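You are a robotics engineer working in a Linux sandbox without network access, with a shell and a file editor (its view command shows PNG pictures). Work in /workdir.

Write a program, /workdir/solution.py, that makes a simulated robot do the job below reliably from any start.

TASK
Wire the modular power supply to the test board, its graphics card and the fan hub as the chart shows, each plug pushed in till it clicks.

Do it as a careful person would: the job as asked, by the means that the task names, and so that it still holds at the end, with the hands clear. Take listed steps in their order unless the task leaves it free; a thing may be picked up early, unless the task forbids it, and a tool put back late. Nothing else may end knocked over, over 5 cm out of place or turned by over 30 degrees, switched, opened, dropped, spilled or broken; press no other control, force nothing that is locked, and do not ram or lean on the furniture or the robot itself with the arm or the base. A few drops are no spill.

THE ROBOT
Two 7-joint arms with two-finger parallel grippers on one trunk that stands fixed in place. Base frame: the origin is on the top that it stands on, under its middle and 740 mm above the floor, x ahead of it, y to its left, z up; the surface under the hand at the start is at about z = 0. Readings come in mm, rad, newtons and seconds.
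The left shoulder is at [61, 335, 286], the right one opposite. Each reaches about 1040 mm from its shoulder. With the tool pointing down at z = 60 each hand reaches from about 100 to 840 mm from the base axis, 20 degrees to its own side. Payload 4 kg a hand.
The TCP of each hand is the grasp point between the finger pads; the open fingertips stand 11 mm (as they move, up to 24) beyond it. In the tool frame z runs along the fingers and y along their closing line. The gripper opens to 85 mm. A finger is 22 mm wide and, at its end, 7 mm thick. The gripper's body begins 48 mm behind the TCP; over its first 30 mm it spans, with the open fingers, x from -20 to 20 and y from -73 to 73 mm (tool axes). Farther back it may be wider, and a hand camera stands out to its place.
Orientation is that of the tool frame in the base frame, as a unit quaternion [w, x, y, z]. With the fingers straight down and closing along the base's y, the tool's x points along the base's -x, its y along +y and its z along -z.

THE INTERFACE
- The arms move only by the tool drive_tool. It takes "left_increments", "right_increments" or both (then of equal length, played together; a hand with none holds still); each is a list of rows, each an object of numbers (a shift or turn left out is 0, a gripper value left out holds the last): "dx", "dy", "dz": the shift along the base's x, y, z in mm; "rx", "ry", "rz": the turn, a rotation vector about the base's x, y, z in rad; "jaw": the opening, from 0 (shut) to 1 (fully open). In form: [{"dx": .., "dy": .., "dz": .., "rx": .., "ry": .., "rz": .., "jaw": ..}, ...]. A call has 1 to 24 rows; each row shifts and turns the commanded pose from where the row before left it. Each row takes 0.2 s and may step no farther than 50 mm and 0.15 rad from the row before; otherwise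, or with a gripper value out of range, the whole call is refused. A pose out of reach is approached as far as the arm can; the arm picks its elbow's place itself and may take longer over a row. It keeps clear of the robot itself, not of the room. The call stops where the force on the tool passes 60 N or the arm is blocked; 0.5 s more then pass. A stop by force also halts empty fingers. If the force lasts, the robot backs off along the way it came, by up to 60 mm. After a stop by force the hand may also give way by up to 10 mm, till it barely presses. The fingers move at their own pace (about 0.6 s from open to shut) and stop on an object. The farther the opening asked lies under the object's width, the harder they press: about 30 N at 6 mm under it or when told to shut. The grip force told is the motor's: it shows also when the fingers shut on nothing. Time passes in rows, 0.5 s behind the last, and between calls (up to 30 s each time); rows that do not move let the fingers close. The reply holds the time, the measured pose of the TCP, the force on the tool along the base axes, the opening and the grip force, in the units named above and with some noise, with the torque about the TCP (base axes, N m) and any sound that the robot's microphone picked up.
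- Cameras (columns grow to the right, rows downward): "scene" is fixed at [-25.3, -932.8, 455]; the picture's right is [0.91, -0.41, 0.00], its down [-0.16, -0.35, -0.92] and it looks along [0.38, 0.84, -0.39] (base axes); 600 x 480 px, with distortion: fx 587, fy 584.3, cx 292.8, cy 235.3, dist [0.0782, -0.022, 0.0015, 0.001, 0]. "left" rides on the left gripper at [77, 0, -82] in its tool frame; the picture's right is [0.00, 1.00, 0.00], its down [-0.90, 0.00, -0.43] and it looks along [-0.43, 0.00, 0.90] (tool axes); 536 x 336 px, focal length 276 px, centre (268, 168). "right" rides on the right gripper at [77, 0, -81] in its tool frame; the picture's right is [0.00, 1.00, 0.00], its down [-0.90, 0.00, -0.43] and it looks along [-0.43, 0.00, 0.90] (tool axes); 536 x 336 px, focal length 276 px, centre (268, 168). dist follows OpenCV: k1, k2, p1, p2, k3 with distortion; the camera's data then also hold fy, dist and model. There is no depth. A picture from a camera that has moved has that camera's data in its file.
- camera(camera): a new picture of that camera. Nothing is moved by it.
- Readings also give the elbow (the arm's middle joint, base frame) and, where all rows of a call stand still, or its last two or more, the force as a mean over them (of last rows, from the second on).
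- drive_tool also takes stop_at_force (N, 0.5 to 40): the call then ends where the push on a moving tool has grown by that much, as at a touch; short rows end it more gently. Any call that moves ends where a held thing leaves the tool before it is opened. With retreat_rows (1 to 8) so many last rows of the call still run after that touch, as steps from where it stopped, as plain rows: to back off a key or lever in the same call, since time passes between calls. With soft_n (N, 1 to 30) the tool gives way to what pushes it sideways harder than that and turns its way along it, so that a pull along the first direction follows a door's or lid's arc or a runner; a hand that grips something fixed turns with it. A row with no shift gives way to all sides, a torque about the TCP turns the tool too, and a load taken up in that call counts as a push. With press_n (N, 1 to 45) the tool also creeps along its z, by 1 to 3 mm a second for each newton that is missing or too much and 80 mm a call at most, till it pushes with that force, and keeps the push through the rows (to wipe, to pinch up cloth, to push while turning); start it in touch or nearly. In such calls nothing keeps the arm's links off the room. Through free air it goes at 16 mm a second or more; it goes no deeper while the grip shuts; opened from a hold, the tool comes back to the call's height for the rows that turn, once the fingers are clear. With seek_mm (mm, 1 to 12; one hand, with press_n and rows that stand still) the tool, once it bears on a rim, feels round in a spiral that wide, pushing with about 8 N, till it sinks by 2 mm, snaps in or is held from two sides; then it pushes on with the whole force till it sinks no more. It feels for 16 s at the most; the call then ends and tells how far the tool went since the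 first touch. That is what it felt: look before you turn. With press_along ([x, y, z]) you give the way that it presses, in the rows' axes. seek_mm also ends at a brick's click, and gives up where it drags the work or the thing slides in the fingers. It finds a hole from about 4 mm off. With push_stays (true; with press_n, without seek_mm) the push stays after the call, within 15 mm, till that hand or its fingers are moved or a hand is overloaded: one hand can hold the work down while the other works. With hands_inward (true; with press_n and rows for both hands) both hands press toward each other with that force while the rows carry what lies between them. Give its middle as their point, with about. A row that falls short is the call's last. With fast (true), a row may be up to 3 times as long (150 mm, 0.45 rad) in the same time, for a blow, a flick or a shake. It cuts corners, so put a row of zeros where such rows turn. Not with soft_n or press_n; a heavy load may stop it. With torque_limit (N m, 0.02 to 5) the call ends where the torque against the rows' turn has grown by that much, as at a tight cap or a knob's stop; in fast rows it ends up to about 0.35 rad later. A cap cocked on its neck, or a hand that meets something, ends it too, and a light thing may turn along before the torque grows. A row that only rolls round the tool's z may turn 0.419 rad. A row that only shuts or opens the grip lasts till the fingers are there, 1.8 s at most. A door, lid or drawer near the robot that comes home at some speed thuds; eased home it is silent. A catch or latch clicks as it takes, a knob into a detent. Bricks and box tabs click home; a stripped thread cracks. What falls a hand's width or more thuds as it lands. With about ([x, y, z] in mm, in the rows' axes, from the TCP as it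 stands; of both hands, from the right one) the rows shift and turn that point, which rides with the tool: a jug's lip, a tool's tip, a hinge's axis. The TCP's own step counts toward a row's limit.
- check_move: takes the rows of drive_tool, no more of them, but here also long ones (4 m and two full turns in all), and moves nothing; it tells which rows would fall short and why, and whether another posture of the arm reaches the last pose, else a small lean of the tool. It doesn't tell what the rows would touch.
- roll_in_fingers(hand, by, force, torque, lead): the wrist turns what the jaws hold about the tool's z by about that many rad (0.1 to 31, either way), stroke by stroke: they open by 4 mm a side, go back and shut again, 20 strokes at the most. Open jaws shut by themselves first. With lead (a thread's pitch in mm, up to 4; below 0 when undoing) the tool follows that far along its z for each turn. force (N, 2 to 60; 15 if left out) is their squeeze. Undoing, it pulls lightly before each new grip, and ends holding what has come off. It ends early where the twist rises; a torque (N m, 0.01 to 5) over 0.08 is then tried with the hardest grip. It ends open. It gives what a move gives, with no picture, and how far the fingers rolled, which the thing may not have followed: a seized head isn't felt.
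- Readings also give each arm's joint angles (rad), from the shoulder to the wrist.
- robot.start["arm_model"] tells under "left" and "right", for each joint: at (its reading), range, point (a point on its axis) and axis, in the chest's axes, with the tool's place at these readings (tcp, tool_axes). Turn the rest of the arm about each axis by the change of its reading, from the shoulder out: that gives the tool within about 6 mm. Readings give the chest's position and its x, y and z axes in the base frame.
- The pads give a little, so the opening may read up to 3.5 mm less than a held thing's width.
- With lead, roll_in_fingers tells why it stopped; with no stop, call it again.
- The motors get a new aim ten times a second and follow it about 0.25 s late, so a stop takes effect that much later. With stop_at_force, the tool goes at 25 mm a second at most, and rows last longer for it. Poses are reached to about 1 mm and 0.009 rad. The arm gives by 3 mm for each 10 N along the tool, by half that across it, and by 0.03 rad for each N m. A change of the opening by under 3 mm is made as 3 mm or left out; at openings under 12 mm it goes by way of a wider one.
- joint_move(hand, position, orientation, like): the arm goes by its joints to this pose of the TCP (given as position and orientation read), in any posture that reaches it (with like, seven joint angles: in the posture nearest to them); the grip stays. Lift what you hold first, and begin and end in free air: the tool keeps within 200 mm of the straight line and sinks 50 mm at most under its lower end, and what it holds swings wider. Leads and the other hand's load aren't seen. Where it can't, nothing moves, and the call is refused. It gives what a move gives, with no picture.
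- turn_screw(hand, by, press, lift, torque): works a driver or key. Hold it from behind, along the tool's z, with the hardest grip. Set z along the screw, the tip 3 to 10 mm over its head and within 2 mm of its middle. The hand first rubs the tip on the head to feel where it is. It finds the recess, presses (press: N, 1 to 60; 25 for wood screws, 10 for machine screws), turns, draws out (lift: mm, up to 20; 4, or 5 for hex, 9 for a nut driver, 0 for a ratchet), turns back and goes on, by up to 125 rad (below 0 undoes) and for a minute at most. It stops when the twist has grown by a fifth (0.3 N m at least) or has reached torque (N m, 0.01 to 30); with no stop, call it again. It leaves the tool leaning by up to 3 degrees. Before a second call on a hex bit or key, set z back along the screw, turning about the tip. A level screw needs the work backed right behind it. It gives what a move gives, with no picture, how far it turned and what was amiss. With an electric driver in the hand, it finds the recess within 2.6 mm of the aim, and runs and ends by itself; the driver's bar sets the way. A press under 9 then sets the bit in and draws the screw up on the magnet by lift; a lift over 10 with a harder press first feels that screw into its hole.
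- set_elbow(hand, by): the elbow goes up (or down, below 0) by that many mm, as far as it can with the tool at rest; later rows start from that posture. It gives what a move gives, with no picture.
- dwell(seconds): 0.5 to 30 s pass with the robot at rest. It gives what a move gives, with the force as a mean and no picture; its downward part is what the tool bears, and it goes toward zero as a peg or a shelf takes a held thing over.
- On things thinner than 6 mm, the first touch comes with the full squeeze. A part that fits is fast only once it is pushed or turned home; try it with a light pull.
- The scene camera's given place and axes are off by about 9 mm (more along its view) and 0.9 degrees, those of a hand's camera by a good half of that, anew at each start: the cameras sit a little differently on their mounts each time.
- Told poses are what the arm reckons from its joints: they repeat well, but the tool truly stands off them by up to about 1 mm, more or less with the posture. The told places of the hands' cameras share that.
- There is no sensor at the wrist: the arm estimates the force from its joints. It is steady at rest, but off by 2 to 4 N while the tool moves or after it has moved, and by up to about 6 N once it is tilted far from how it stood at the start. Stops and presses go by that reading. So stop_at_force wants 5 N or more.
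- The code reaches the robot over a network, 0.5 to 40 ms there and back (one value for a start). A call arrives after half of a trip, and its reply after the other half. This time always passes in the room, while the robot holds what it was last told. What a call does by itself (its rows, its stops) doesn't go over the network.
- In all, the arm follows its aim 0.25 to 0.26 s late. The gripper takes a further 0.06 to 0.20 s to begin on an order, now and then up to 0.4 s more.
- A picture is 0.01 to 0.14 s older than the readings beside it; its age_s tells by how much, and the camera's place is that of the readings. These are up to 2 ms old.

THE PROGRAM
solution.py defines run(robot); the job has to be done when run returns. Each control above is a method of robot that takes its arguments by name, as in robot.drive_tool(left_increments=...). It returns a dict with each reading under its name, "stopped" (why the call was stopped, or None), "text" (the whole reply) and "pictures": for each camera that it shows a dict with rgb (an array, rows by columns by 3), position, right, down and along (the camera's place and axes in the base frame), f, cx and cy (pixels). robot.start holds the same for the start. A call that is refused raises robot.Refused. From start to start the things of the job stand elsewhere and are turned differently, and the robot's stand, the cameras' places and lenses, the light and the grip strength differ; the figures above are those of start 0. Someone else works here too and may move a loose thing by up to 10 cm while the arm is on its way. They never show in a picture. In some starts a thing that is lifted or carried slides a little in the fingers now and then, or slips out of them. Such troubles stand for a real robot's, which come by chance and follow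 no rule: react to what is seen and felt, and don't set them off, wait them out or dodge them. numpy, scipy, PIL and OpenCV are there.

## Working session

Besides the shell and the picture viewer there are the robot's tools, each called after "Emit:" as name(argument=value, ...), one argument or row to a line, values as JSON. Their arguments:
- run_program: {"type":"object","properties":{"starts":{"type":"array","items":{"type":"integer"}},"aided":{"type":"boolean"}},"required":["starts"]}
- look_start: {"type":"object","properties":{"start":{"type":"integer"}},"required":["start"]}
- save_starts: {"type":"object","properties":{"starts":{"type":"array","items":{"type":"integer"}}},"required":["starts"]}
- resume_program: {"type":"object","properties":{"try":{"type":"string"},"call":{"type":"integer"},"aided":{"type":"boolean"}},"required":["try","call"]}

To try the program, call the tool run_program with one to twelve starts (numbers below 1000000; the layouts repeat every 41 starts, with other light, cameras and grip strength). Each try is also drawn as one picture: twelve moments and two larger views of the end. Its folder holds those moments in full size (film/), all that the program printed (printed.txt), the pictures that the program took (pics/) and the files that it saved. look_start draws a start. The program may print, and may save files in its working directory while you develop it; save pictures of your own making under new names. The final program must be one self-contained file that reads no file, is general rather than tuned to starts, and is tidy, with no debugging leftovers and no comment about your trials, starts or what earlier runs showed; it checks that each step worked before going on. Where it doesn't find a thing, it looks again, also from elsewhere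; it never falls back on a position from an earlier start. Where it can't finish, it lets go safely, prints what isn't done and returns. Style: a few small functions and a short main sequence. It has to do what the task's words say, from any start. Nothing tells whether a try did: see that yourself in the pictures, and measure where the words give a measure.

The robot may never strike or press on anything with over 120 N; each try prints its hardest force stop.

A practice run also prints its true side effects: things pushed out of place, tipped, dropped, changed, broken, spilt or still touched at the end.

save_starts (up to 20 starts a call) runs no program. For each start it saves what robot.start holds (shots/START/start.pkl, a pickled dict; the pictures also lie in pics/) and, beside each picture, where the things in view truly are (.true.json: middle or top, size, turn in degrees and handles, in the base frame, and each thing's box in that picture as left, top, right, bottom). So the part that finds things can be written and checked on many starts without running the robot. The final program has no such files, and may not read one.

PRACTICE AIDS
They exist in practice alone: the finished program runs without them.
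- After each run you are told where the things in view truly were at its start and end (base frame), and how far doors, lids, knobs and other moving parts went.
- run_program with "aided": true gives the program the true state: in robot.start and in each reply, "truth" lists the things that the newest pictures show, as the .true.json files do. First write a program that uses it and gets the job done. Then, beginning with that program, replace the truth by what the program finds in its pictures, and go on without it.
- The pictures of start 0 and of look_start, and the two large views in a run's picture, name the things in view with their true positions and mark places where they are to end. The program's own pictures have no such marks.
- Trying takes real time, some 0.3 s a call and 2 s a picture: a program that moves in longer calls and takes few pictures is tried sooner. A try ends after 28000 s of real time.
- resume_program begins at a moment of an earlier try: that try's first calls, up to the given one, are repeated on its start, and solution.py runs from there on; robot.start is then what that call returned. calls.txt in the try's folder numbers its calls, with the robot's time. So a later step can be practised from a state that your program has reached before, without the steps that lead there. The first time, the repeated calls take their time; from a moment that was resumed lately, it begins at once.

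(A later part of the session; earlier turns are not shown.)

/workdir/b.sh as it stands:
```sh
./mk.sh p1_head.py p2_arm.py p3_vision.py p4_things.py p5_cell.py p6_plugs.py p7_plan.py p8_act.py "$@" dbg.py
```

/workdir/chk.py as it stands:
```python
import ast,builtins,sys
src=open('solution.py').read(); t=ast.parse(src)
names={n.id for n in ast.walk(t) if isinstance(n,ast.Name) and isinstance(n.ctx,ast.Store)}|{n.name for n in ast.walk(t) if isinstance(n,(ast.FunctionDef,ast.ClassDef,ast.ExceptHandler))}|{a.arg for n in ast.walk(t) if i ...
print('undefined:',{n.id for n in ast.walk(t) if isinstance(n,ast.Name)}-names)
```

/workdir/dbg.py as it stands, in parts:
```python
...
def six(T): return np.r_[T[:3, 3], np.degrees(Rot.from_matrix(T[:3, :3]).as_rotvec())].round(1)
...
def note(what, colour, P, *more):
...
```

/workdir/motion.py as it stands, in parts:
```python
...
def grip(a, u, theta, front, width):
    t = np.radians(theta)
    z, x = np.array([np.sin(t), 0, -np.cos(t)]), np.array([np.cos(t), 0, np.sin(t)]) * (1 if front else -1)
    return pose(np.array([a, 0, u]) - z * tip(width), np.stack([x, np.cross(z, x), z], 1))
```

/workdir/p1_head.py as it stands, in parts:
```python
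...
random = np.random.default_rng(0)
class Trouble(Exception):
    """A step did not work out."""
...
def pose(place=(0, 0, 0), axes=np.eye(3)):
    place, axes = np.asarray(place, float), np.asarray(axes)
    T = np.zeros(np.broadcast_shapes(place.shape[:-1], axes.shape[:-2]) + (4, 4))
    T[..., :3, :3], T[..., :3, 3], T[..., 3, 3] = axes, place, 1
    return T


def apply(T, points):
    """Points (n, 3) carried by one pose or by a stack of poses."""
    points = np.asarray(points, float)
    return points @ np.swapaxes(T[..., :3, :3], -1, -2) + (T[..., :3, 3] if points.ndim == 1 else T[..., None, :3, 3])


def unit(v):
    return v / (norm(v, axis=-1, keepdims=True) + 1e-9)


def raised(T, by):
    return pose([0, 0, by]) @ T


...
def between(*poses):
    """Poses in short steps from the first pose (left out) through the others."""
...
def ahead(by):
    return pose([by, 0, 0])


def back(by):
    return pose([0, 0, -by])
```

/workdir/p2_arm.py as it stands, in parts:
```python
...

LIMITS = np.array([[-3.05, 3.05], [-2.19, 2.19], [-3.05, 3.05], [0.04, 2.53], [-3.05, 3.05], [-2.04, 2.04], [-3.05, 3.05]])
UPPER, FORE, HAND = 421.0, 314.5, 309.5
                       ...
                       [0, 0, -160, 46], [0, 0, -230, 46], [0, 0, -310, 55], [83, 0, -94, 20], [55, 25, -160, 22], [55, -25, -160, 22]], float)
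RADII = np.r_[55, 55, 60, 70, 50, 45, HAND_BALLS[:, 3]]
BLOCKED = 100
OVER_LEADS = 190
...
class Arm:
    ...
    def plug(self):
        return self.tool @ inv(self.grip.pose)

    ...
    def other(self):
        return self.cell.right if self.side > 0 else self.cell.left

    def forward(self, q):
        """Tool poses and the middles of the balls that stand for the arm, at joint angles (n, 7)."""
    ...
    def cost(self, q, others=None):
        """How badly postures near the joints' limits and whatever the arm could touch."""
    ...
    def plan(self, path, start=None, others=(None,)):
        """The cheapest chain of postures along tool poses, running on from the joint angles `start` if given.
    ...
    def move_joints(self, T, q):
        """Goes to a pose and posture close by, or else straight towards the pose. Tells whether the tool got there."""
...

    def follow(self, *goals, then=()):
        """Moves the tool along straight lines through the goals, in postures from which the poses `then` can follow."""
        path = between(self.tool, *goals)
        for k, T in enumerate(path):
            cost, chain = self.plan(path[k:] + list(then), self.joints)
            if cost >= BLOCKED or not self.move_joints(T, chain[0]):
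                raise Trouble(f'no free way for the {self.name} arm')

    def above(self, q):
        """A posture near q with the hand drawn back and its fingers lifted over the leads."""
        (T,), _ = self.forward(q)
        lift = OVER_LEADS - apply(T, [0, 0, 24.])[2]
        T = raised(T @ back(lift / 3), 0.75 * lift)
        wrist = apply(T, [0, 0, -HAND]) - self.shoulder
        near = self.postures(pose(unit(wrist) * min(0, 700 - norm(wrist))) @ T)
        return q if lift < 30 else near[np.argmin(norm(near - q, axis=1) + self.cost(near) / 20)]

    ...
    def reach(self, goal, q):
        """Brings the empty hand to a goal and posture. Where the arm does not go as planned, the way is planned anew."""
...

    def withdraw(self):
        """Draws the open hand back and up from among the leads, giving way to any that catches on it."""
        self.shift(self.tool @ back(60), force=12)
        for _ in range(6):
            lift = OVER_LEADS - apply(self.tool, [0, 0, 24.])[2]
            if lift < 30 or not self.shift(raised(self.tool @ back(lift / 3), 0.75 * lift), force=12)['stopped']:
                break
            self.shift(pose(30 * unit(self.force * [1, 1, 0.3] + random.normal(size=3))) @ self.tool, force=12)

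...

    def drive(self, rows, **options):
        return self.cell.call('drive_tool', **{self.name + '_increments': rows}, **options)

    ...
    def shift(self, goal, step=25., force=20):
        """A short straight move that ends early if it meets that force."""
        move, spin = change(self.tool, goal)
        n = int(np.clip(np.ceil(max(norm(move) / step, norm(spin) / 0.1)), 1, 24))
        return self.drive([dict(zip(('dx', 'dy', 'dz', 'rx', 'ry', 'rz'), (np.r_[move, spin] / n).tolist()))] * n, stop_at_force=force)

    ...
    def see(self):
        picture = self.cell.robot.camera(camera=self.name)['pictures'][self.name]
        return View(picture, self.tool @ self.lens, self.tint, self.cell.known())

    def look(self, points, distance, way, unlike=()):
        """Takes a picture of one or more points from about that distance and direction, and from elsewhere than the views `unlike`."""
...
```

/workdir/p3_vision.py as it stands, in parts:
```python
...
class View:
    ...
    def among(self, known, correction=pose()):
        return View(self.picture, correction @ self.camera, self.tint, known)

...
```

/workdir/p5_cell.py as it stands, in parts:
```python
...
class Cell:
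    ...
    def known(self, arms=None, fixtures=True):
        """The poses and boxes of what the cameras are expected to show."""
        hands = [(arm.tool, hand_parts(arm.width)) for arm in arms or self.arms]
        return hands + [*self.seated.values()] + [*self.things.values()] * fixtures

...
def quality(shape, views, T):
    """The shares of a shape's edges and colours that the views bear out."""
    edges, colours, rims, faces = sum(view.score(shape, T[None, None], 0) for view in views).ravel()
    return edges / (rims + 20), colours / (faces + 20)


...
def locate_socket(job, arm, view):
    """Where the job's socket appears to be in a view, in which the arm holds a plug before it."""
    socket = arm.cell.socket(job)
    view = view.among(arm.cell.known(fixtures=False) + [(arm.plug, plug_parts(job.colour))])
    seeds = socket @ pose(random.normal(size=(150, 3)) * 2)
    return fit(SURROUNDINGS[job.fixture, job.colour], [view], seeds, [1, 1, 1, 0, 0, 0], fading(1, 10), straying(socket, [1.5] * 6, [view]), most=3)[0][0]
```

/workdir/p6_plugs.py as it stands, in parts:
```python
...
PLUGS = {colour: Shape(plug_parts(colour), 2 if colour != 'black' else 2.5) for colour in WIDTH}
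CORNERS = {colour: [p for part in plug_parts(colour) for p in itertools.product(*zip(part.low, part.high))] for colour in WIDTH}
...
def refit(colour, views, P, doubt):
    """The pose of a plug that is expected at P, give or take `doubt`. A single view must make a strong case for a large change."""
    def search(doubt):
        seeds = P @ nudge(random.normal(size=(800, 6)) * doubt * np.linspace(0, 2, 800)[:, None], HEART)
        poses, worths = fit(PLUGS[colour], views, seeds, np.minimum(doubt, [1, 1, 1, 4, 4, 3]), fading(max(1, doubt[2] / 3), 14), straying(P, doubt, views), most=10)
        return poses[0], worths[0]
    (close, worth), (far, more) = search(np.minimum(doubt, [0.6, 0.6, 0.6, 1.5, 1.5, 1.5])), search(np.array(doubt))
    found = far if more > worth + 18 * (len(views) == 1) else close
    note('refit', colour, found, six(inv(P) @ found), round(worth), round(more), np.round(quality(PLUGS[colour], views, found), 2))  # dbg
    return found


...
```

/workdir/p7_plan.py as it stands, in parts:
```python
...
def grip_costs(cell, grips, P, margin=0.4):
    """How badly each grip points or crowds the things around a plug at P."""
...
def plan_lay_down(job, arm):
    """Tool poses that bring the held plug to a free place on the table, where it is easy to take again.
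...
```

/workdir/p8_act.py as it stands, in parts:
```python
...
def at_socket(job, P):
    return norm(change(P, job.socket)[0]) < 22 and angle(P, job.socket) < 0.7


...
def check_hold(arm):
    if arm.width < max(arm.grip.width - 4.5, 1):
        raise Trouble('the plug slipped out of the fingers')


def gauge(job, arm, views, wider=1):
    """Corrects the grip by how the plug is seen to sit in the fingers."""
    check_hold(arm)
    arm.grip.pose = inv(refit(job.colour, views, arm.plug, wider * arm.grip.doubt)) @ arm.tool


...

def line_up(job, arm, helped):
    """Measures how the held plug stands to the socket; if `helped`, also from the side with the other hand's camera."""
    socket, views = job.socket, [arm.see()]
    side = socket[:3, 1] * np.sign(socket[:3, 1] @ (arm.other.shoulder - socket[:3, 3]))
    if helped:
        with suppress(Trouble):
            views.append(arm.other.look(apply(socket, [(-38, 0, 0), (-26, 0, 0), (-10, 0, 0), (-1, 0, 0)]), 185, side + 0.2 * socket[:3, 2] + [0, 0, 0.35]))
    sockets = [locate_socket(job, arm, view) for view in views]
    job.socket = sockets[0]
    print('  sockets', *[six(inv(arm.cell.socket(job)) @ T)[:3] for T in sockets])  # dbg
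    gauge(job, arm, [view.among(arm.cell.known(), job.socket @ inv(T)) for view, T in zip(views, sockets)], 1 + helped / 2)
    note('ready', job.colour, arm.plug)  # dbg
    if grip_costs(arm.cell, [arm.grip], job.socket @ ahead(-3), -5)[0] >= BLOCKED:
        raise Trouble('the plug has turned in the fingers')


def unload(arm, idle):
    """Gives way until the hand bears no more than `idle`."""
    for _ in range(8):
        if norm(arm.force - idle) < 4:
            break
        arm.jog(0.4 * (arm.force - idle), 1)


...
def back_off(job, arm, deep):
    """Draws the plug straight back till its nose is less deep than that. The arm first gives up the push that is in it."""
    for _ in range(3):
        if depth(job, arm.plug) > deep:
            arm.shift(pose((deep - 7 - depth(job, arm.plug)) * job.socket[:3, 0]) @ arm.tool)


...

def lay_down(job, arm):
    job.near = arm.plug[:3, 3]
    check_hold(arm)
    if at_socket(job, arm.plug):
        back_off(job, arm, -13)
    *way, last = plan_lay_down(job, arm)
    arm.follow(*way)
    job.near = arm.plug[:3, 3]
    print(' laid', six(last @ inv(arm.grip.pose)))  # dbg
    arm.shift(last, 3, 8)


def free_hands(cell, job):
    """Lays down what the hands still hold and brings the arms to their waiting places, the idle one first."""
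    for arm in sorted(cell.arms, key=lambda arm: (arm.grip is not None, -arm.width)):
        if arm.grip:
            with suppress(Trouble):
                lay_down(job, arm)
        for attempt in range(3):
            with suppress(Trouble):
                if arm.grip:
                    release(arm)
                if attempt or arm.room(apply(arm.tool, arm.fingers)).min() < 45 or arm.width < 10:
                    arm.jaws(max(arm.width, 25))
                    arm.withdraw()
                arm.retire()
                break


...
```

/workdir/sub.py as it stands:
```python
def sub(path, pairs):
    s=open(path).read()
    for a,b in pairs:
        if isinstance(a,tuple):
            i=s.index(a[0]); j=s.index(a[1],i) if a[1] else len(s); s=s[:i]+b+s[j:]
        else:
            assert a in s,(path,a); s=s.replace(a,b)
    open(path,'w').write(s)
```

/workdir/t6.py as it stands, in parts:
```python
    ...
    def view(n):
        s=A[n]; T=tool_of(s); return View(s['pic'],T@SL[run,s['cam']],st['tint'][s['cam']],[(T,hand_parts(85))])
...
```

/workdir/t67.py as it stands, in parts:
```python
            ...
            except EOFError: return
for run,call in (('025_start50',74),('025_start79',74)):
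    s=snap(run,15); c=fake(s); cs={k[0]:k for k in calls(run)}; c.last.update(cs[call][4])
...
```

```bash
cd /workdir && mkdir -p bak/c9 && cp p*.py bak/c9/ && python3 - <<'E'
from sub import sub
sub('p2_arm.py',[
("LIMITS = np.array([[-3.05, 3.05], [-2.19, 2.19], [-3.05, 3.05],","LIMITS = np.array([[-2.9, 2.9], [-2.19, 2.19], [-2.9, 2.9],"),
("RADII = np.r_[55, 55, 60, 70, 50, 45,","RADII = np.r_[55, 55, 68, 88, 50, 45,"),
(("    def follow(","    def above("),'''    def follow(self, *goals, then=()):
        """Carries a plug along straight lines through the tool poses `goals`, in postures from which the poses `then` can follow."""
        path = between(self.tool, *goals)
        for k, T in enumerate(path):
            before, (cost, chain) = (self.tool, self.joints), self.plan(path[k:] + list(then), self.joints)
            if cost >= BLOCKED or not self.move_joints(T, chain[0]):
                raise Trouble(f'no free way for the {self.name} arm')
            if norm(self.force) > 18:
                self.move_joints(*before)
                raise Trouble('the lead is caught')

'''),
(("    def withdraw(","    def drive("),'''    def safest(self, *goals):
        """The goal at which the arm stays clearest of things if it picks its posture itself. The earlier ones are preferred."""
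        postures = np.array([min(self.postures(T), key=lambda q: norm(q - self.joints)) for T in goals])
        return goals[np.argmin(self.cost(postures) + 4 * np.arange(len(goals)))]

    def withdraw(self):
        """Draws the open hand back and up from among the leads, giving way to any that catches on it."""
        self.shift(self.safest(self.tool @ back(60), raised(self.tool @ back(35), 30), self.tool @ back(25)), force=12)
        for _ in range(6):
            lift = OVER_LEADS - apply(self.tool, [0, 0, 24.])[2]
            goals = raised(self.tool @ back(lift / 3), 0.75 * lift), raised(self.tool, lift), raised(self.tool, 20)
            if lift < 30 or not self.shift(self.safest(*goals), force=12)['stopped']:
                break
            self.shift(pose(30 * unit(self.force * [1, 1, 0.3] + random.normal(size=3))) @ self.tool, force=12)

    def retire(self):
        """Brings the empty hand to its waiting place."""
        for _ in range(3):
            with suppress(Trouble):
                if np.abs(self.joints - self.rest).max() > 0.25:
                    self.reach(self.forward(self.rest)[0][0], self.rest)
                return
        raise Trouble(f'the {self.name} arm did not get out of the way')

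'''),
])
sub('p6_plugs.py',[
("found = far if more > worth + 18 * (len(views) == 1) else close","found = far if more > (max(worth + 18, 10) if len(views) == 1 else worth) else close"),
])
sub('p8_act.py',[
(("def line_up(","def unload("),'''def line_up(job, arm, helped):
    """Measures how the held plug stands to the socket; if `helped` or in doubt, also from the side with the other hand's camera."""
    socket, views, expected = job.socket, [arm.see()], arm.plug
    side = socket[:3, 1] * np.sign(socket[:3, 1] @ (arm.other.shoulder - socket[:3, 3]))
    if helped:
        with suppress(Trouble):
            views.append(arm.other.look(apply(socket, [(-38, 0, 0), (-26, 0, 0), (-10, 0, 0), (-1, 0, 0)]), 185, side + 0.2 * socket[:3, 2] + [0, 0, 0.35]))
    sockets = [locate_socket(job, arm, view) for view in views]
    job.socket = sockets[0]
    print('  sockets', *[six(inv(arm.cell.socket(job)) @ T)[:3] for T in sockets])  # dbg
    views = [view.among(arm.cell.known(), job.socket @ inv(T)) for view, T in zip(views, sockets)]
    gauge(job, arm, views, 1 + helped / 2)
    note('ready', job.colour, arm.plug)  # dbg
    surprise = norm(apply(arm.plug, CORNERS[job.colour]) - apply(expected, CORNERS[job.colour]), axis=1).max()
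    if not helped and (surprise > 3.2 or np.dot(quality(PLUGS[job.colour], views, arm.plug), [1, 0.3]) < 0.19):
        print('  doubt', round(surprise, 1))  # dbg
        arm.grip.pose = inv(expected) @ arm.tool
        line_up(job, arm, True)
    elif grip_costs(arm.cell, [arm.grip], job.socket @ ahead(-3), -5)[0] >= BLOCKED:
        raise Trouble('the plug has turned in the fingers')


'''),
(("def lay_down(","def free_hands("),'''def lay_down(job, arm):
    """Sets the held plug down on a free place or, if there is no way to one, on whatever is under it."""
    job.near = arm.plug[:3, 3]
    check_hold(arm)
    if at_socket(job, arm.plug):
        back_off(job, arm, -13)
    for _ in range(3):
        with suppress(Trouble):
            *way, last = plan_lay_down(job, arm)
            arm.follow(*way)
            break
    else:
        last = raised(arm.tool, 12 - arm.plug[2, 3])
    job.near = arm.plug[:3, 3]
    print(' laid', six(last @ inv(arm.grip.pose)))  # dbg
    arm.shift(last, 3, 8)


'''),
])
E
./b.sh; python3 chk.py; cat t38.py
```

```text
undefined: set()
from t11 import *
import io,contextlib
def cases(run):
    L=open(f'runs/{run}/log.txt').read().split('\n'); N=[k for k in pickle.load(open(f'runs/{run}/notes.pkl','rb')) if k[1]=='plug']; job=None
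    for l in L:
        if l.startswith('    #') and ' snap ' in l: last=int(l.split()[2])
        if l.startswith(' JOB'): job=l.split()
        if l.startswith(' pick') or 'no hand can' in l:
            Ps=[k[3] for k in N if k[0]==last]
            if Ps: yield job,last,Ps
def setup(run,job,last):
    c=fake(snap(run,last)); j=fakejob(c,job[1],' '.join(job[2:4])); return c,j,[rview(snap(run,n)) for n in (last-1,last)]
if __name__=='__main__':
  for run in sys.argv[2:]:
    for job,last,Ps in cases(run):
        if not ' '.join(job[1:]).startswith(sys.argv[1]): continue
        c,j,vs=setup(run,job,last); t=time.time(); buf=io.StringIO()
        try:
            with contextlib.redirect_stdout(buf): o=plan_pick(c,j,Ps,vs)
            print(run,job[1:],last,'->',o.use,o.arm.name,o.grip.kind,o.grip.lean,'cost',round(o.cost),round(o.effort),round(o.total),six(o.plug).round(),f'{time.time()-t:.0f}s',flush=True)
            if o.use=='table': print(buf.getvalue())
        except Trouble as e: print(run,job,e)
```

```bash
cd /workdir && python3 - <<'E'
from sub import sub
sub('p8_act.py',[
('''    job.near = arm.plug[:3, 3]
    check_hold(arm)
    if at_socket(job, arm.plug):
        back_off(job, arm, -13)
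    for _ in range(3):
        with suppress(Trouble):
            *way, last''','''    for _ in range(3):
        job.near = arm.plug[:3, 3]
        check_hold(arm)
        with suppress(Trouble):
            if at_socket(job, arm.plug):
                back_off(job, arm, -13)
            *way, last'''),])
E
./b.sh; cat lib.py | head -20; (timeout 560 python3 t38.py "" 025_start62 025_start53 > /tmp/a.txt 2>&1 &) ; timeout 560 python3 t38.py "" 025_start66 025_start50 > /tmp/b.txt 2>&1; sleep 5; grep -hv '^  option\|^$' /tmp/a.txt /tmp/b.txt | sed 's/025_start//; s/ \[[-0-9. ]*\]//' | cut -c1-120; for r in 62 53 66 50; do grep '^ pick' runs/025_start$r/log.txt | awk '{printf "%s %s %s|", $2,$3,$NF}'; echo; done
```

```text
import pickle, glob, time, sys
for _p in ('p1_head.py','p2_arm.py','p3_vision.py','p4_things.py','p5_cell.py','p6_plugs.py','p7_plan.py','p8_act.py'):
    try: exec(open('/workdir/'+_p).read())
    except FileNotFoundError: pass
from mont import mont
np.set_printoptions(suppress=True, precision=2, linewidth=200)
def snap(run, n):
    return pickle.load(open(glob.glob(f'/workdir/runs/{run}/snap_{n:03d}.pkl' if isinstance(n,int) else f'/workdir/runs/{run}/snap_{n}.pkl')[0], 'rb'))
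def tool_of(s, cam=None):
    cam=cam or s['cam']; r=s['reading']
    return pose(r[cam+'_position'], Rot.from_quat(np.roll(r[cam+'_orientation'],-1)).as_matrix())
def six(T): return np.r_[T[:3,3], np.degrees(Rot.from_matrix(T[:3,:3]).as_rotvec())]
def project(view,P):
    q=apply(inv(view.camera),np.atleast_2d(P)); return q[:,:2]/q[:,2:]*view.focus+view.centre
def draw(view, items, centre=None, half=60, s=4, gamma=0.7, hw=None):
    """items: (shape, T[, colour])"""
    c=project(view, centre)[0] if centre is not None else np.array(view.centre)
    hw=hw or half
    M=np.array([[s,0,(hw-c[0])*s],[0,s,(half-c[1])*s]],float)
    im=cv2.warpAffine(view.picture['rgb'],M,(int(2*hw*s),int(2*half*s)),flags=cv2.INTER_CUBIC)
62 ['black', 'power', 'supply', '0'] 13 -> socket left body 0 cost 20 5 25 4s
62 ['black', 'test', 'board', '0'] 21 -> handover right nose -50 cost 48 2 87 9s
62 ['blue', 'power', 'supply', '0'] 35 -> socket left body 0 cost 33 6 39 9s
62 ['blue', 'fan', 'hub', '0'] 43 -> handover right nose -10 cost 48 3 71 15s
62 ['white', 'test', 'board', '0'] 57 -> handover right nose 0 cost 27 5 54 16s
62 ['white', 'power', 'supply', '0'] 69 -> handover right flat 10 cost 63 2 98 9s
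62 ['red', 'test', 'board', '0'] 83 -> handover right nose 0 cost 47 2 69 22s
62 ['red', 'power', 'supply', '0'] 95 -> handover right flat 10 cost 70 4 105 7s
53 ['black', 'power', 'supply', '0'] 13 -> socket left body 0 cost 21 6 27 3s
53 ['black', 'test', 'board', '0'] 21 -> table right body -10 cost 37 6 125 4s
53 ['black', 'test', 'board', '1'] 28 -> handover right nose -50 cost 52 1 87 7s
53 ['black', 'test', 'board', '2'] 39 -> handover right nose -60 cost 55 1 91 6s
53 ['blue', 'power', 'supply', '0'] 53 -> socket right body -10 cost 34 7 45 8s
53 ['blue', 'fan', 'hub', '0'] 61 -> handover right nose 0 cost 39 1 61 10s
53 ['white', 'test', 'board', '0'] 75 -> handover left nose 0 cost 20 3 41 19s
53 ['white', 'power', 'supply', '0'] 87 -> socket left body 0 cost 61 2 64 9s
53 ['red', 'test', 'board', '0'] 97 -> handover right nose 0 cost 46 3 72 18s
53 ['red', 'power', 'supply', '0'] 109 -> handover left nose 150 cost 59 2 95 18s
53 ['red', 'power', 'supply', '1'] 126 -> table left body 170 cost 47 4 134 3s
53 ['red', 'power', 'supply', '2'] 133 -> handover left nose 150 cost 67 1 104 18s
53 ['red', 'power', 'supply', '3'] 149 -> socket right body -20 cost 45 7 53 6s
66 ['black', 'power', 'supply', '0'] 13 -> socket left body 0 cost 25 7 31 3s
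66 ['black', 'test', 'board', '0'] 21 -> table left body 0 cost 35 6 133 6s
66 ['black', 'test', 'board', '1'] 28 -> handover right nose -50 cost 53 1 90 4s
66 ['blue', 'power', 'supply', '0'] 42 -> table right body 0 cost 39 1 124 10s
66 ['blue', 'power', 'supply', '1'] 49 -> handover right flat -10 cost 51 3 81 13s
66 ['blue', 'power', 'supply', '2'] 56 -> socket left body 0 cost 37 8 46 7s
66 ['blue', 'fan', 'hub', '0'] 64 -> table right body -10 cost 37 6 124 4s
66 ['blue', 'fan', 'hub', '1'] 71 -> handover right nose 0 cost 47 0 70 11s
66 ['white', 'test', 'board', '0'] 85 -> handover left nose -10 cost 31 4 58 18s
66 ['white', 'test', 'board', '1'] 94 -> handover right nose 0 cost 27 6 55 16s
66 ['white', 'test', 'board', '2'] 103 -> handover right nose 10 cost 29 2 54 15s
66 ['white', 'power', 'supply', '0'] 117 -> table left lead 45 cost 55 2 140 2s
66 ['white', 'power', 'supply', '1'] 126 -> table left lead 45 cost 55 6 143 2s
66 ['white', 'power', 'supply', '2'] 145 -> table left lead -15 cost 48 2 134 5s
66 ['white', 'power', 'supply', '3'] 164 -> handover right flat 170 cost 67 3 110 8s
66 ['red', 'test', 'board', '0'] 178 -> handover right nose 10 cost 58 3 83 17s
66 ['red', 'power', 'supply', '0'] 190 -> table left lead 30 cost 76 1 162 1s
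66 ['red', 'power', 'supply', '1'] 197 -> table left body 160 cost 70 4 157 3s
66 ['red', 'power', 'supply', '2'] 204 -> socket right body -20 cost 74 17 89 7s
66 ['red', 'power', 'supply', '3'] 216 -> socket left body 0 cost 34 7 41 6s
66 ['blue', 'power', 'supply', '3'] 229 -> handover right flat -30 cost 41 4 74 7s
66 ['red', 'power', 'supply', '4'] 241 -> socket right body -30 cost 29 7 35 5s
50 ['black', 'power', 'supply', '0'] 13 -> socket left body 0 cost 40 8 47 4s
50 ['black', 'power', 'supply', '1'] 21 -> socket left body 0 cost 34 8 40 3s
50 ['black', 'power', 'supply', '2'] 29 -> socket left body 0 cost 33 9 41 3s
50 ['black', 'power', 'supply', '3'] 37 -> socket left body 0 cost 33 8 40 3s
50 ['black', 'power', 'supply', '4'] 46 -> socket right body 0 cost 43 8 52 4s
50 ['black', 'test', 'board', '0'] 54 -> table right body 10 cost 28 7 116 2s
50 ['black', 'test', 'board', '1'] 61 -> table right body 0 cost 28 8 117 1s
50 ['black', 'test', 'board', '2'] 68 -> table right lead 45 cost 34 2 120 2s
50 ['black', 'test', 'board', '3'] 75 -> table right lead 30 cost 34 3 121 2s
50 ['black', 'test', 'board', '4'] 82 -> socket left body 60 cost 78 9 87 4s
50 ['blue', 'power', 'supply', '0'] 92 -> socket right body -10 cost 42 6 51 8s
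50 ['blue', 'fan', 'hub', '0'] 100 -> handover right nose 0 cost 42 4 63 13s
50 ['white', 'test', 'board', '0'] 114 -> handover right nose 10 cost 38 3 62 17s
50 ['white', 'test', 'board', '1'] 123 -> handover right nose 0 cost 39 3 62 15s
50 ['white', 'test', 'board', '2'] 132 -> handover right nose 0 cost 38 3 64 16s
50 ['white', 'test', 'board', '3'] 141 -> handover right nose 10 cost 41 3 65 17s
50 ['white', 'test', 'board', '4'] 150 -> handover right nose 10 cost 40 3 64 19s
50 ['white', 'power', 'supply', '0'] 162 -> handover left flat -180 cost 62 6 93 7s
50 ['red', 'test', 'board', '0'] 176 -> handover left nose 0 cost 51 2 76 19s
50 ['red', 'power', 'supply', '0'] 188 -> table left body 140 cost 56 6 144 4s
50 ['red', 'power', 'supply', '1'] 195 -> handover left nose 150 cost 61 1 98 16s
socket left 25|handover right 86|socket left 39|handover right 70|handover right 54|handover right 97|handover right 67|handover right 104|
socket left 26|handover left 115|handover right 91|handover right 96|socket right 45|handover right 61|handover left 43|socket left 64|handover right 71|handover left 95|table left 134|handover left 107|socket right 56|
socket left 31|table left 133|handover right 91|table right 124|table right 118|socket left 62|table right 124|handover right 71|handover right 57|handover left 57|handover right 59|table left 140|handover right 155|table left 135|handover right 108|handover right 81|table left 159|table left 157|socket right 94|socket left 47|handover right 54|socket right 44|
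socket left 42|socket left 56|socket left 70|socket right 67|socket right 72|table right 116|table right 121|table right 124|table right 128|socket left 90|socket right 51|handover right 65|handover right 64|handover right 71|handover right 77|handover left 89|handover left 88|handover left 91|handover left 72|table left 144|handover left 96|
```

Emit:
run_program(
  starts=[142,145,146,147,149,151,152,153,154,155,156,157],
  aided=true,
)

```text
start 142: the program ran to its end; ended at 1747 s after 935 calls; force stops 0; side effects: none; picture: runs/038_start142/film.png
truly, at the start (base frame, mm): twenty-four-pin power lead middle [280.0, -284.0, 8.0]; black twenty-four-pin plug middle [359.0, -216.0, 7.0], turned -75.0 degrees; black twenty-four-pin plug middle [381.0, -299.0, 7.0], turned -75.0 degrees; eight-pin power lead middle [201.0, 238.0, 4.0]; white eight-pin plug middle [317.0, 248.0, 7.0], turned -98.0 degrees; white eight-pin plug middle [310.0, 196.0, 7.0], turned -98.0 degrees; six-pin power lead middle [312.0, 296.0, 4.0]; red six-pin plug middle [405.0, 345.0, 7.0], turned -67.0 degrees; red six-pin plug middle [424.0, 299.0, 7.0], turned -67.0 degrees; four-pin power lead middle [312.0, -529.0, 3.0]; blue four-pin plug middle [400.0, -491.0, 7.0], turned -83.0 degrees; blue four-pin plug middle [406.0, -545.0, 7.0], turned -83.0 degrees; wiring chart middle [615.0, 149.0, 133.0], turned -95.0 degrees
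truly, at the end (base frame, mm): twenty-four-pin power lead middle [356.0, -86.0, 80.0]; black twenty-four-pin plug middle [418.0, -157.0, 33.0], turned -91.0 degrees; black twenty-four-pin plug middle [397.0, -57.0, 42.0], turned 180.0 degrees; eight-pin power lead middle [386.0, -42.0, 66.0]; white eight-pin plug middle [419.0, -157.0, 65.0], turned -90.0 degrees; white eight-pin plug middle [464.0, 67.0, 42.0], turned -89.0 degrees; six-pin power lead middle [356.0, -131.0, 120.0]; red six-pin plug middle [419.0, -233.0, 65.0], turned -90.0 degrees; red six-pin plug middle [300.0, -38.0, 126.0], turned 91.0 degrees; four-pin power lead middle [296.0, -195.0, 43.0]; blue four-pin plug middle [419.0, -233.0, 32.0], turned -90.0 degrees; blue four-pin plug middle [279.0, -193.0, 36.0], turned -90.0 degrees
8 ok; 0 pops; bla-t:something is in the way of the; red-p:left arm was stopped: stopped

start 145: the program ran to its end; ended at 1697 s after 883 calls; force stops 0; side effects: none; picture: runs/038_start145/film.png
truly, at the start (base frame, mm): twenty-four-pin power lead middle [295.0, -250.0, 6.0]; black twenty-four-pin plug middle [353.0, -168.0, 7.0], turned -60.0 degrees; black twenty-four-pin plug middle [398.0, -232.0, 7.0], turned -58.0 degrees; eight-pin power lead middle [259.0, 283.0, 4.0]; white eight-pin plug middle [373.0, 255.0, 7.0], turned -117.0 degrees; white eight-pin plug middle [349.0, 208.0, 7.0], turned -117.0 degrees; six-pin power lead middle [306.0, 452.0, 4.0]; red six-pin plug middle [413.0, 430.0, 7.0], turned -115.0 degrees; red six-pin plug middle [393.0, 384.0, 7.0], turned -115.0 degrees; four-pin power lead middle [399.0, -467.0, 3.0]; blue four-pin plug middle [459.0, -393.0, 7.0], turned -55.0 degrees; blue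 four-pin plug middle [490.0, -437.0, 7.0], turned -55.0 degrees; wiring chart middle [598.0, 222.0, 133.0], turned -88.0 degrees
truly, at the end (base frame, mm): twenty-four-pin power lead middle [359.0, -27.0, 68.0]; black twenty-four-pin plug middle [418.0, -107.0, 32.0], turned -91.0 degrees; black twenty-four-pin plug middle [397.0, -6.0, 42.0], turned -180.0 degrees; eight-pin power lead middle [412.0, -9.0, 88.0]; white eight-pin plug middle [464.0, 117.0, 42.0], turned -89.0 degrees; white eight-pin plug middle [419.0, -107.0, 66.0], turned -90.0 degrees; six-pin power lead middle [330.0, -62.0, 116.0]; red six-pin plug middle [419.0, -183.0, 66.0], turned -90.0 degrees; red six-pin plug middle [300.0, 11.0, 126.0], turned 90.0 degrees; four-pin power lead middle [294.0, -147.0, 44.0]; blue four-pin plug middle [418.0, -183.0, 32.0], turned -90.0 degrees; blue four-pin plug middle [278.0, -143.0, 36.0], turned -90.0 degrees
8 ok; 0 pops; whi-p:jaws missed the plug; whi-p:plug must be taken anew

start 146: the program ran to its end; ended at 3791 s after 2095 calls; force stops 0; side effects: none; picture: runs/038_start146/film.png
truly, at the start (base frame, mm): twenty-four-pin power lead middle [253.0, -270.0, 6.0]; black twenty-four-pin plug middle [347.0, -226.0, 7.0], turned -90.0 degrees; black twenty-four-pin plug middle [347.0, -312.0, 7.0], turned -89.0 degrees; eight-pin power lead middle [212.0, 217.0, 4.0]; white eight-pin plug middle [327.0, 240.0, 7.0], turned -92.0 degrees; white eight-pin plug middle [326.0, 188.0, 7.0], turned -92.0 degrees; six-pin power lead middle [254.0, 396.0, 4.0]; red six-pin plug middle [362.0, 415.0, 7.0], turned -93.0 degrees; red six-pin plug middle [359.0, 366.0, 7.0], turned -93.0 degrees; four-pin power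 lead middle [418.0, -353.0, 3.0]; blue four-pin plug middle [486.0, -287.0, 7.0], turned -62.0 degrees; blue four-pin plug middle [512.0, -334.0, 7.0], turned -62.0 degrees; wiring chart middle [612.0, 196.0, 133.0], turned -83.0 degrees
truly, at the end (base frame, mm): twenty-four-pin power lead middle [389.0, 19.0, 92.0]; black twenty-four-pin plug middle [375.0, -68.0, 33.0], turned -132.0 degrees; black twenty-four-pin plug middle [397.0, -6.0, 42.0], turned -180.0 degrees; eight-pin power lead middle [378.0, 23.0, 69.0]; white eight-pin plug middle [463.0, 117.0, 42.0], turned -89.0 degrees; white eight-pin plug middle [419.0, -107.0, 66.0], turned -91.0 degrees; six-pin power lead middle [334.0, -75.0, 101.0]; red six-pin plug middle [419.0, -183.0, 66.0], turned -90.0 degrees; red six-pin plug middle [300.0, 12.0, 126.0], turned 90.0 degrees; four-pin power lead middle [295.0, -144.0, 43.0]; blue four-pin plug middle [419.0, -183.0, 32.0], turned -90.0 degrees; blue four-pin plug middle [279.0, -143.0, 36.0], turned -90.0 degrees
8 ok; 1 pops; la-p:no hand can get at the black p; bla-p:no hand can get at the black p; bla-p:no loose black plug was found; bla-p:no hand can get at the black p; bla-p:no hand can get at the black p; bla-p:no hand can get at the black p; bla-p:no hand can get at the black p; bla-p:no hand can get at the black p

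start 147: the program ran to its end; ended at 1907 s after 1021 calls; force stops 0; side effects: none; picture: runs/038_start147/film.png
truly, at the start (base frame, mm): twenty-four-pin power lead middle [292.0, -226.0, 8.0]; black twenty-four-pin plug middle [381.0, -168.0, 7.0], turned -85.0 degrees; black twenty-four-pin plug middle [389.0, -253.0, 7.0], turned -85.0 degrees; eight-pin power lead middle [211.0, 230.0, 4.0]; white eight-pin plug middle [328.0, 239.0, 7.0], turned -99.0 degrees; white eight-pin plug middle [320.0, 187.0, 7.0], turned -99.0 degrees; six-pin power lead middle [257.0, 356.0, 4.0]; red six-pin plug middle [365.0, 375.0, 7.0], turned -93.0 degrees; red six-pin plug middle [362.0, 325.0, 7.0], turned -93.0 degrees; four-pin power lead middle [472.0, -277.0, 3.0]; blue four-pin plug middle [565.0, -301.0, 7.0], turned -121.0 degrees; blue four-pin plug middle [537.0, -347.0, 7.0], turned -121.0 degrees; wiring chart middle [647.0, 231.0, 133.0], turned -89.0 degrees
truly, at the end (base frame, mm): twenty-four-pin power lead middle [398.0, -33.0, 64.0]; black twenty-four-pin plug middle [418.0, -107.0, 32.0], turned -92.0 degrees; black twenty-four-pin plug middle [397.0, -5.0, 42.0], turned 180.0 degrees; eight-pin power lead middle [398.0, -6.0, 78.0]; white eight-pin plug middle [464.0, 117.0, 42.0], turned -90.0 degrees; white eight-pin plug middle [419.0, -107.0, 66.0], turned -90.0 degrees; six-pin power lead middle [337.0, -78.0, 116.0]; red six-pin plug middle [419.0, -183.0, 66.0], turned -90.0 degrees; red six-pin plug middle [299.0, 11.0, 126.0], turned 89.0 degrees; four-pin power lead middle [294.0, -147.0, 42.0]; blue four-pin plug middle [419.0, -183.0, 32.0], turned -90.0 degrees; blue four-pin plug middle [279.0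, -143.0, 36.0], turned -90.0 degrees
9 ok; 1 pops; bla-t:something is in the way of the; whi-p:plug must be taken anew; the red plug came out of the test bo

start 149: the program ran to its end; ended at 1613 s after 857 calls; force stops 0; side effects: none; picture: runs/038_start149/film.png
truly, at the start (base frame, mm): twenty-four-pin power lead middle [412.0, -258.0, 6.0]; black twenty-four-pin plug middle [499.0, -206.0, 7.0], turned -80.0 degrees; black twenty-four-pin plug middle [513.0, -290.0, 7.0], turned -80.0 degrees; eight-pin power lead middle [308.0, 341.0, 4.0]; white eight-pin plug middle [425.0, 353.0, 7.0], turned -97.0 degrees; white eight-pin plug middle [418.0, 301.0, 7.0], turned -97.0 degrees; six-pin power lead middle [324.0, 482.0, 4.0]; red six-pin plug middle [431.0, 504.0, 7.0], turned -91.0 degrees; red six-pin plug middle [430.0, 454.0, 7.0], turned -91.0 degrees; four-pin power lead middle [322.0, -324.0, 3.0]; blue four-pin plug middle [417.0, -317.0, 7.0], turned -102.0 degrees; blue four-pin plug middle [405.0, -370.0, 7.0], turned -102.0 degrees; wiring chart middle [600.0, 310.0, 133.0], turned -85.0 degrees
truly, at the end (base frame, mm): twenty-four-pin power lead middle [366.0, 75.0, 68.0]; black twenty-four-pin plug middle [418.0, -7.0, 32.0], turned -91.0 degrees; black twenty-four-pin plug middle [397.0, 93.0, 42.0], turned -180.0 degrees; eight-pin power lead middle [407.0, 108.0, 99.0]; white eight-pin plug middle [463.0, 217.0, 42.0], turned -90.0 degrees; white eight-pin plug middle [418.0, -6.0, 66.0], turned -93.0 degrees; six-pin power lead middle [322.0, 20.0, 73.0]; red six-pin plug middle [419.0, -83.0, 66.0], turned -90.0 degrees; red six-pin plug middle [299.0, 112.0, 126.0], turned 90.0 degrees;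 four-pin power lead middle [300.0, -38.0, 42.0]; blue four-pin plug middle [419.0, -83.0, 32.0], turned -90.0 degrees; blue four-pin plug middle [279.0, -43.0, 36.0], turned -90.0 degrees; red seal ring middle [156.0, -700.0, 15.0], turned -90.0 degrees; seal holder middle [156.0, -700.0, 9.0], turned -90.0 degrees; white pump top middle [276.0, -745.0, 16.0], turned -90.0 degrees
8 ok; 0 pops; blu-f:right arm was stopped: stopped

start 151: the program ran to its end; ended at 7672 s after 4073 calls; force stops 0; side effects: none; picture: runs/038_start151/film.png
truly, at the start (base frame, mm): twenty-four-pin power lead middle [309.0, -294.0, 6.0]; black twenty-four-pin plug middle [403.0, -251.0, 7.0], turned -90.0 degrees; black twenty-four-pin plug middle [403.0, -337.0, 7.0], turned -90.0 degrees; eight-pin power lead middle [340.0, 269.0, 4.0]; white eight-pin plug middle [454.0, 294.0, 7.0], turned -91.0 degrees; white eight-pin plug middle [454.0, 242.0, 7.0], turned -91.0 degrees; six-pin power lead middle [340.0, 421.0, 4.0]; red six-pin plug middle [442.0, 379.0, 7.0], turned -125.0 degrees; red six-pin plug middle [413.0, 339.0, 7.0], turned -125.0 degrees; four-pin power lead middle [359.0, -422.0, 3.0]; blue four-pin plug middle [454.0, -422.0, 7.0], turned -106.0 degrees; blue four-pin plug middle [439.0, -474.0, 7.0], turned -106.0 degrees; wiring chart middle [614.0, 253.0, 133.0], turned -82.0 degrees
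truly, at the end (base frame, mm): twenty-four-pin power lead middle [371.0, -45.0, 85.0]; black twenty-four-pin plug middle [397.0, -7.0, 42.0], turned 180.0 degrees; black twenty-four-pin plug middle [329.0, 14.0, 52.0], turned 142.0 degrees; eight-pin power lead middle [387.0, 158.0, 38.0]; white eight-pin plug middle [335.0, 268.0, 12.0], turned -53.0 degrees; white eight-pin plug middle [464.0, 117.0, 42.0], turned -91.0 degrees; six-pin power lead middle [314.0, -89.0, 116.0]; red six-pin plug middle [419.0, -183.0, 66.0], turned -90.0 degrees; red six-pin plug middle [299.0, 12.0, 126.0], turned 89.0 degrees; four-pin power lead middle [296.0, -146.0, 44.0]; blue four-pin plug middle [419.0, -183.0, 32.0], turned -90.0 degrees; blue four-pin plug middle [279.0, -143.0, 36.0], turned -90.0 degrees
6 ok; 0 pops; plug was found; whi-p:no hand can get at the white p; whi-p:no hand can get at the white p; whi-p:jaws missed the plug; whi-p:no loose white plug was found; whi-p:no hand can get at the white p; whi-p:plug has turned in the fingers; red-t:something is in the way of the; red-p:plug is no longer there

start 152: the program ran to its end; ended at 1615 s after 860 calls; force stops 0; side effects: none; picture: runs/038_start152/film.png
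truly, at the start (base frame, mm): twenty-four-pin power lead middle [279.0, -237.0, 8.0]; black twenty-four-pin plug middle [352.0, -162.0, 7.0], turned -71.0 degrees; black twenty-four-pin plug middle [381.0, -243.0, 7.0], turned -71.0 degrees; eight-pin power lead middle [317.0, 206.0, 4.0]; white eight-pin plug middle [431.0, 236.0, 7.0], turned -88.0 degrees; white eight-pin plug middle [433.0, 184.0, 7.0], turned -88.0 degrees; six-pin power lead middle [266.0, 402.0, 4.0]; red six-pin plug middle [372.0, 372.0, 7.0], turned -119.0 degrees; red six-pin plug middle [347.0, 328.0, 7.0], turned -119.0 degrees; four-pin power lead middle [241.0, -474.0, 3.0]; blue four-pin plug middle [336.0, -470.0, 7.0], turned -104.0 degrees; blue four-pin plug middle [323.0, -522.0, 7.0], turned -104.0 degrees; wiring chart middle [627.0, 173.0, 133.0], turned -88.0 degrees
truly, at the end (base frame, mm): twenty-four-pin power lead middle [352.0, -41.0, 79.0]; black twenty-four-pin plug middle [419.0, -107.0, 32.0], turned -90.0 degrees; eight-pin power lead middle [399.0, -4.0, 99.0]; white eight-pin plug middle [463.0, 116.0, 42.0], turned -89.0 degrees; white eight-pin plug middle [419.0, -107.0, 66.0], turned -91.0 degrees; six-pin power lead middle [332.0, -84.0, 111.0]; red six-pin plug middle [419.0, -183.0, 65.0], turned -89.0 degrees; red six-pin plug middle [299.0, 12.0, 126.0], turned 90.0 degrees; four-pin power lead middle [295.0, -146.0, 44.0]; blue four-pin plug middle [419.0, -183.0, 32.0], turned -91.0 degrees; blue four-pin plug middle [279.0, -143.0, 36.0], turned -90.0 degrees
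8 ok; 0 pops; bla-t:something is in the way of the

start 153: the program ran to its end; ended at 1614 s after 890 calls; force stops 0; side effects: none; picture: runs/038_start153/film.png
truly, at the start (base frame, mm): twenty-four-pin power lead middle [425.0, -340.0, 6.0]; black twenty-four-pin plug middle [520.0, -298.0, 7.0], turned -91.0 degrees; black twenty-four-pin plug middle [519.0, -384.0, 7.0], turned -91.0 degrees; eight-pin power lead middle [260.0, 293.0, 4.0]; white eight-pin plug middle [377.0, 292.0, 7.0], turned -103.0 degrees; white eight-pin plug middle [365.0, 242.0, 7.0], turned -103.0 degrees; six-pin power lead middle [309.0, 372.0, 4.0]; red six-pin plug middle [416.0, 397.0, 7.0], turned -90.0 degrees; red six-pin plug middle [416.0, 347.0, 7.0], turned -90.0 degrees; four-pin power lead middle [319.0, -444.0, 3.0]; blue four-pin plug middle [415.0, -436.0, 7.0], turned -102.0 degrees; blue four-pin plug middle [404.0, -489.0, 7.0], turned -102.0 degrees; wiring chart middle [630.0, 218.0, 133.0], turned -86.0 degrees
truly, at the end (base frame, mm): twenty-four-pin power lead middle [352.0, -70.0, 72.0]; black twenty-four-pin plug middle [418.0, -107.0, 32.0], turned -91.0 degrees; black twenty-four-pin plug middle [397.0, -7.0, 42.0], turned 180.0 degrees; eight-pin power lead middle [389.0, 12.0, 98.0]; white eight-pin plug middle [419.0, -107.0, 66.0], turned -90.0 degrees; white eight-pin plug middle [464.0, 117.0, 42.0], turned -89.0 degrees; six-pin power lead middle [317.0, -89.0, 118.0]; red six-pin plug middle [419.0, -183.0, 66.0], turned -90.0 degrees; red six-pin plug middle [299.0, 12.0, 126.0], turned 91.0 degrees; four-pin power lead middle [312.0, -167.0, 38.0]; blue four-pin plug middle [278.0, -143.0, 36.0], turned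 -90.0 degrees; blue four-pin plug middle [419.0, -183.0, 31.0], turned -90.0 degrees
8 ok; 0 pops; blu-p:plug has turned in the fingers

start 154: the program ran to its end; ended at 1497 s after 765 calls; force stops 0; side effects: none; picture: runs/038_start154/film.png
truly, at the start (base frame, mm): twenty-four-pin power lead middle [244.0, -188.0, 8.0]; black twenty-four-pin plug middle [347.0, -176.0, 7.0], turned -108.0 degrees; black twenty-four-pin plug middle [319.0, -258.0, 7.0], turned -107.0 degrees; eight-pin power lead middle [209.0, 261.0, 4.0]; white eight-pin plug middle [323.0, 287.0, 7.0], turned -90.0 degrees; white eight-pin plug middle [323.0, 235.0, 7.0], turned -90.0 degrees; six-pin power lead middle [227.0, 390.0, 4.0]; red six-pin plug middle [307.0, 465.0, 7.0], turned -60.0 degrees; red six-pin plug middle [332.0, 422.0, 7.0], turned -60.0 degrees; four-pin power lead middle [384.0, -257.0, 3.0]; blue four-pin plug middle [474.0, -236.0, 7.0], turned -126.0 degrees; blue four-pin plug middle [443.0, -280.0, 7.0], turned -126.0 degrees; wiring chart middle [544.0, 255.0, 133.0], turned -88.0 degrees
truly, at the end (base frame, mm): twenty-four-pin power lead middle [306.0, 17.0, 73.0]; black twenty-four-pin plug middle [368.0, -57.0, 32.0], turned -91.0 degrees; black twenty-four-pin plug middle [347.0, 43.0, 42.0], turned -180.0 degrees; eight-pin power lead middle [345.0, 59.0, 107.0]; white eight-pin plug middle [413.0, 167.0, 42.0], turned -90.0 degrees; white eight-pin plug middle [369.0, -57.0, 66.0], turned -90.0 degrees; six-pin power lead middle [281.0, -36.0, 118.0]; red six-pin plug middle [369.0, -133.0, 66.0], turned -90.0 degrees; red six-pin plug middle [250.0, 61.0, 126.0], turned 90.0 degrees; four-pin power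 lead middle [249.0, -136.0, 49.0]; blue four-pin plug middle [369.0, -133.0, 32.0], turned -90.0 degrees; blue four-pin plug middle [229.0, -93.0, 36.0], turned -90.0 degrees; white pump top middle [226.0, -795.0, 16.0], turned -90.0 degrees; red seal ring middle [106.0, -750.0, 15.0], turned -90.0 degrees
8 ok; 0 pops;

start 155: the program ran to its end; ended at 1481 s after 801 calls; force stops 0; side effects: none; picture: runs/038_start155/film.png
truly, at the start (base frame, mm): twenty-four-pin power lead middle [267.0, -328.0, 6.0]; black twenty-four-pin plug middle [346.0, -261.0, 7.0], turned -74.0 degrees; black twenty-four-pin plug middle [370.0, -344.0, 7.0], turned -74.0 degrees; eight-pin power lead middle [188.0, 212.0, 4.0]; white eight-pin plug middle [290.0, 269.0, 7.0], turned -74.0 degrees; white eight-pin plug middle [305.0, 219.0, 7.0], turned -74.0 degrees; six-pin power lead middle [261.0, 323.0, 4.0]; red six-pin plug middle [347.0, 390.0, 7.0], turned -65.0 degrees; red six-pin plug middle [368.0, 345.0, 7.0], turned -65.0 degrees; four-pin power lead middle [463.0, -439.0, 3.0]; blue four-pin plug middle [548.0, -396.0, 7.0], turned -79.0 degrees; blue four-pin plug middle [558.0, -449.0, 7.0], turned -79.0 degrees; wiring chart middle [605.0, 208.0, 133.0], turned -91.0 degrees
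truly, at the end (base frame, mm): twenty-four-pin power lead middle [351.0, -39.0, 75.0]; black twenty-four-pin plug middle [418.0, -107.0, 32.0], turned -91.0 degrees; black twenty-four-pin plug middle [397.0, -7.0, 42.0], turned 180.0 degrees; eight-pin power lead middle [387.0, 9.0, 101.0]; white eight-pin plug middle [419.0, -107.0, 66.0], turned -90.0 degrees; white eight-pin plug middle [463.0, 117.0, 42.0], turned -90.0 degrees; six-pin power lead middle [327.0, -61.0, 110.0]; red six-pin plug middle [418.0, -183.0, 66.0], turned -92.0 degrees; red six-pin plug middle [300.0, 12.0, 126.0], turned 90.0 degrees; four-pin power lead middle [290.0, -157.0, 46.0]; blue four-pin plug middle [419.0, -183.0, 32.0], turned -90.0 degrees; blue four-pin plug middle [279.0, -143.0, 36.0], turned -90.0 degrees
8 ok; 0 pops;

start 156: the program ran to its end; ended at 2542 s after 1415 calls; force stops 0; side effects: none; picture: runs/038_start156/film.png
truly, at the start (base frame, mm): twenty-four-pin power lead middle [254.0, -261.0, 15.0]; black twenty-four-pin plug middle [348.0, -219.0, 7.0], turned -92.0 degrees; black twenty-four-pin plug middle [344.0, -304.0, 7.0], turned -92.0 degrees; eight-pin power lead middle [245.0, 242.0, 4.0]; white eight-pin plug middle [356.0, 203.0, 7.0], turned -122.0 degrees; white eight-pin plug middle [328.0, 159.0, 7.0], turned -122.0 degrees; six-pin power lead middle [305.0, 370.0, 4.0]; red six-pin plug middle [408.0, 331.0, 7.0], turned -124.0 degrees; red six-pin plug middle [379.0, 289.0, 7.0], turned -124.0 degrees; four-pin power lead middle [336.0, -486.0, 3.0]; blue four-pin plug middle [430.0, -504.0, 7.0], turned -118.0 degrees; blue four-pin plug middle [405.0, -552.0, 7.0], turned -118.0 degrees; wiring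 chart middle [612.0, 251.0, 133.0], turned -96.0 degrees
truly, at the end (base frame, mm): twenty-four-pin power lead middle [356.0, -91.0, 86.0]; black twenty-four-pin plug middle [417.0, -156.0, 32.0], turned -93.0 degrees; black twenty-four-pin plug middle [397.0, -57.0, 42.0], turned 180.0 degrees; eight-pin power lead middle [399.0, -48.0, 109.0]; white eight-pin plug middle [419.0, -157.0, 66.0], turned -91.0 degrees; six-pin power lead middle [331.0, -131.0, 107.0]; red six-pin plug middle [419.0, -233.0, 66.0], turned -89.0 degrees; four-pin power lead middle [295.0, -196.0, 44.0]; blue four-pin plug middle [419.0, -233.0, 32.0], turned -90.0 degrees; blue four-pin plug middle [279.0, -193.0, 36.0], turned -90.0 degrees
8 ok; 0 pops; blu-p:right arm was stopped: stopped; whi-p:plug must be taken anew; whi-p:something is in the way of the; whi-p:plug did not find the socket

start 157: the program ran to its end; ended at 3751 s after 1753 calls; force stops 0; side effects: none; picture: runs/038_start157/film.png
truly, at the start (base frame, mm): twenty-four-pin power lead middle [249.0, -218.0, 6.0]; black twenty-four-pin plug middle [341.0, -169.0, 7.0], turned -86.0 degrees; black twenty-four-pin plug middle [346.0, -255.0, 7.0], turned -86.0 degrees; eight-pin power lead middle [359.0, 245.0, 4.0]; white eight-pin plug middle [466.0, 293.0, 7.0], turned -79.0 degrees; white eight-pin plug middle [476.0, 242.0, 7.0], turned -79.0 degrees; six-pin power lead middle [248.0, 489.0, 4.0]; red six-pin plug middle [349.0, 448.0, 7.0], turned -125.0 degrees; red six-pin plug middle [320.0, 407.0, 7.0], turned -125.0 degrees; four-pin power lead middle [449.0, -321.0, 3.0]; blue four-pin plug middle [525.0, -263.0, 7.0], turned -69.0 degrees; blue four-pin plug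 middle [544.0, -314.0, 7.0], turned -69.0 degrees; wiring chart middle [634.0, 294.0, 133.0], turned -94.0 degrees
truly, at the end (base frame, mm): twenty-four-pin power lead middle [353.0, 11.0, 80.0]; black twenty-four-pin plug middle [418.0, -57.0, 33.0], turned -91.0 degrees; black twenty-four-pin plug middle [397.0, 43.0, 42.0], turned -180.0 degrees; eight-pin power lead middle [369.0, 230.0, 7.0]; white eight-pin plug middle [482.0, 274.0, 7.0], turned -74.0 degrees; white eight-pin plug middle [477.0, 234.0, 9.0], turned -85.0 degrees; six-pin power lead middle [326.0, -25.0, 109.0]; red six-pin plug middle [418.0, -133.0, 65.0], turned -90.0 degrees; red six-pin plug middle [299.0, 63.0, 127.0], turned 90.0 degrees; four-pin power lead middle [296.0, -98.0, 43.0]; blue four-pin plug middle [419.0, -133.0, 32.0], turned -89.0 degrees; blue four-pin plug middle [279.0, -93.0, 36.0], turned -90.0 degrees; red seal ring middle [156.0, -750.0, 15.0], turned -90.0 degrees; seal holder middle [156.0, -750.0, 9.0], turned -90.0 degrees; white pump top middle [276.0, -795.0, 16.0], turned -90.0 degrees
6 ok; 0 pops; whi-p:no free way for the left arm; whi-p:left arm was stopped: stopped ; whi-p:left arm was stopped: stopped ; whi-p:left arm was stopped: stopped ; whi-p:left arm was stopped: stopped ; whi-p:left arm was stopped: stopped ; whi-p:left arm was stopped: stopped ; whi-p:left arm was stopped: stopped
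```

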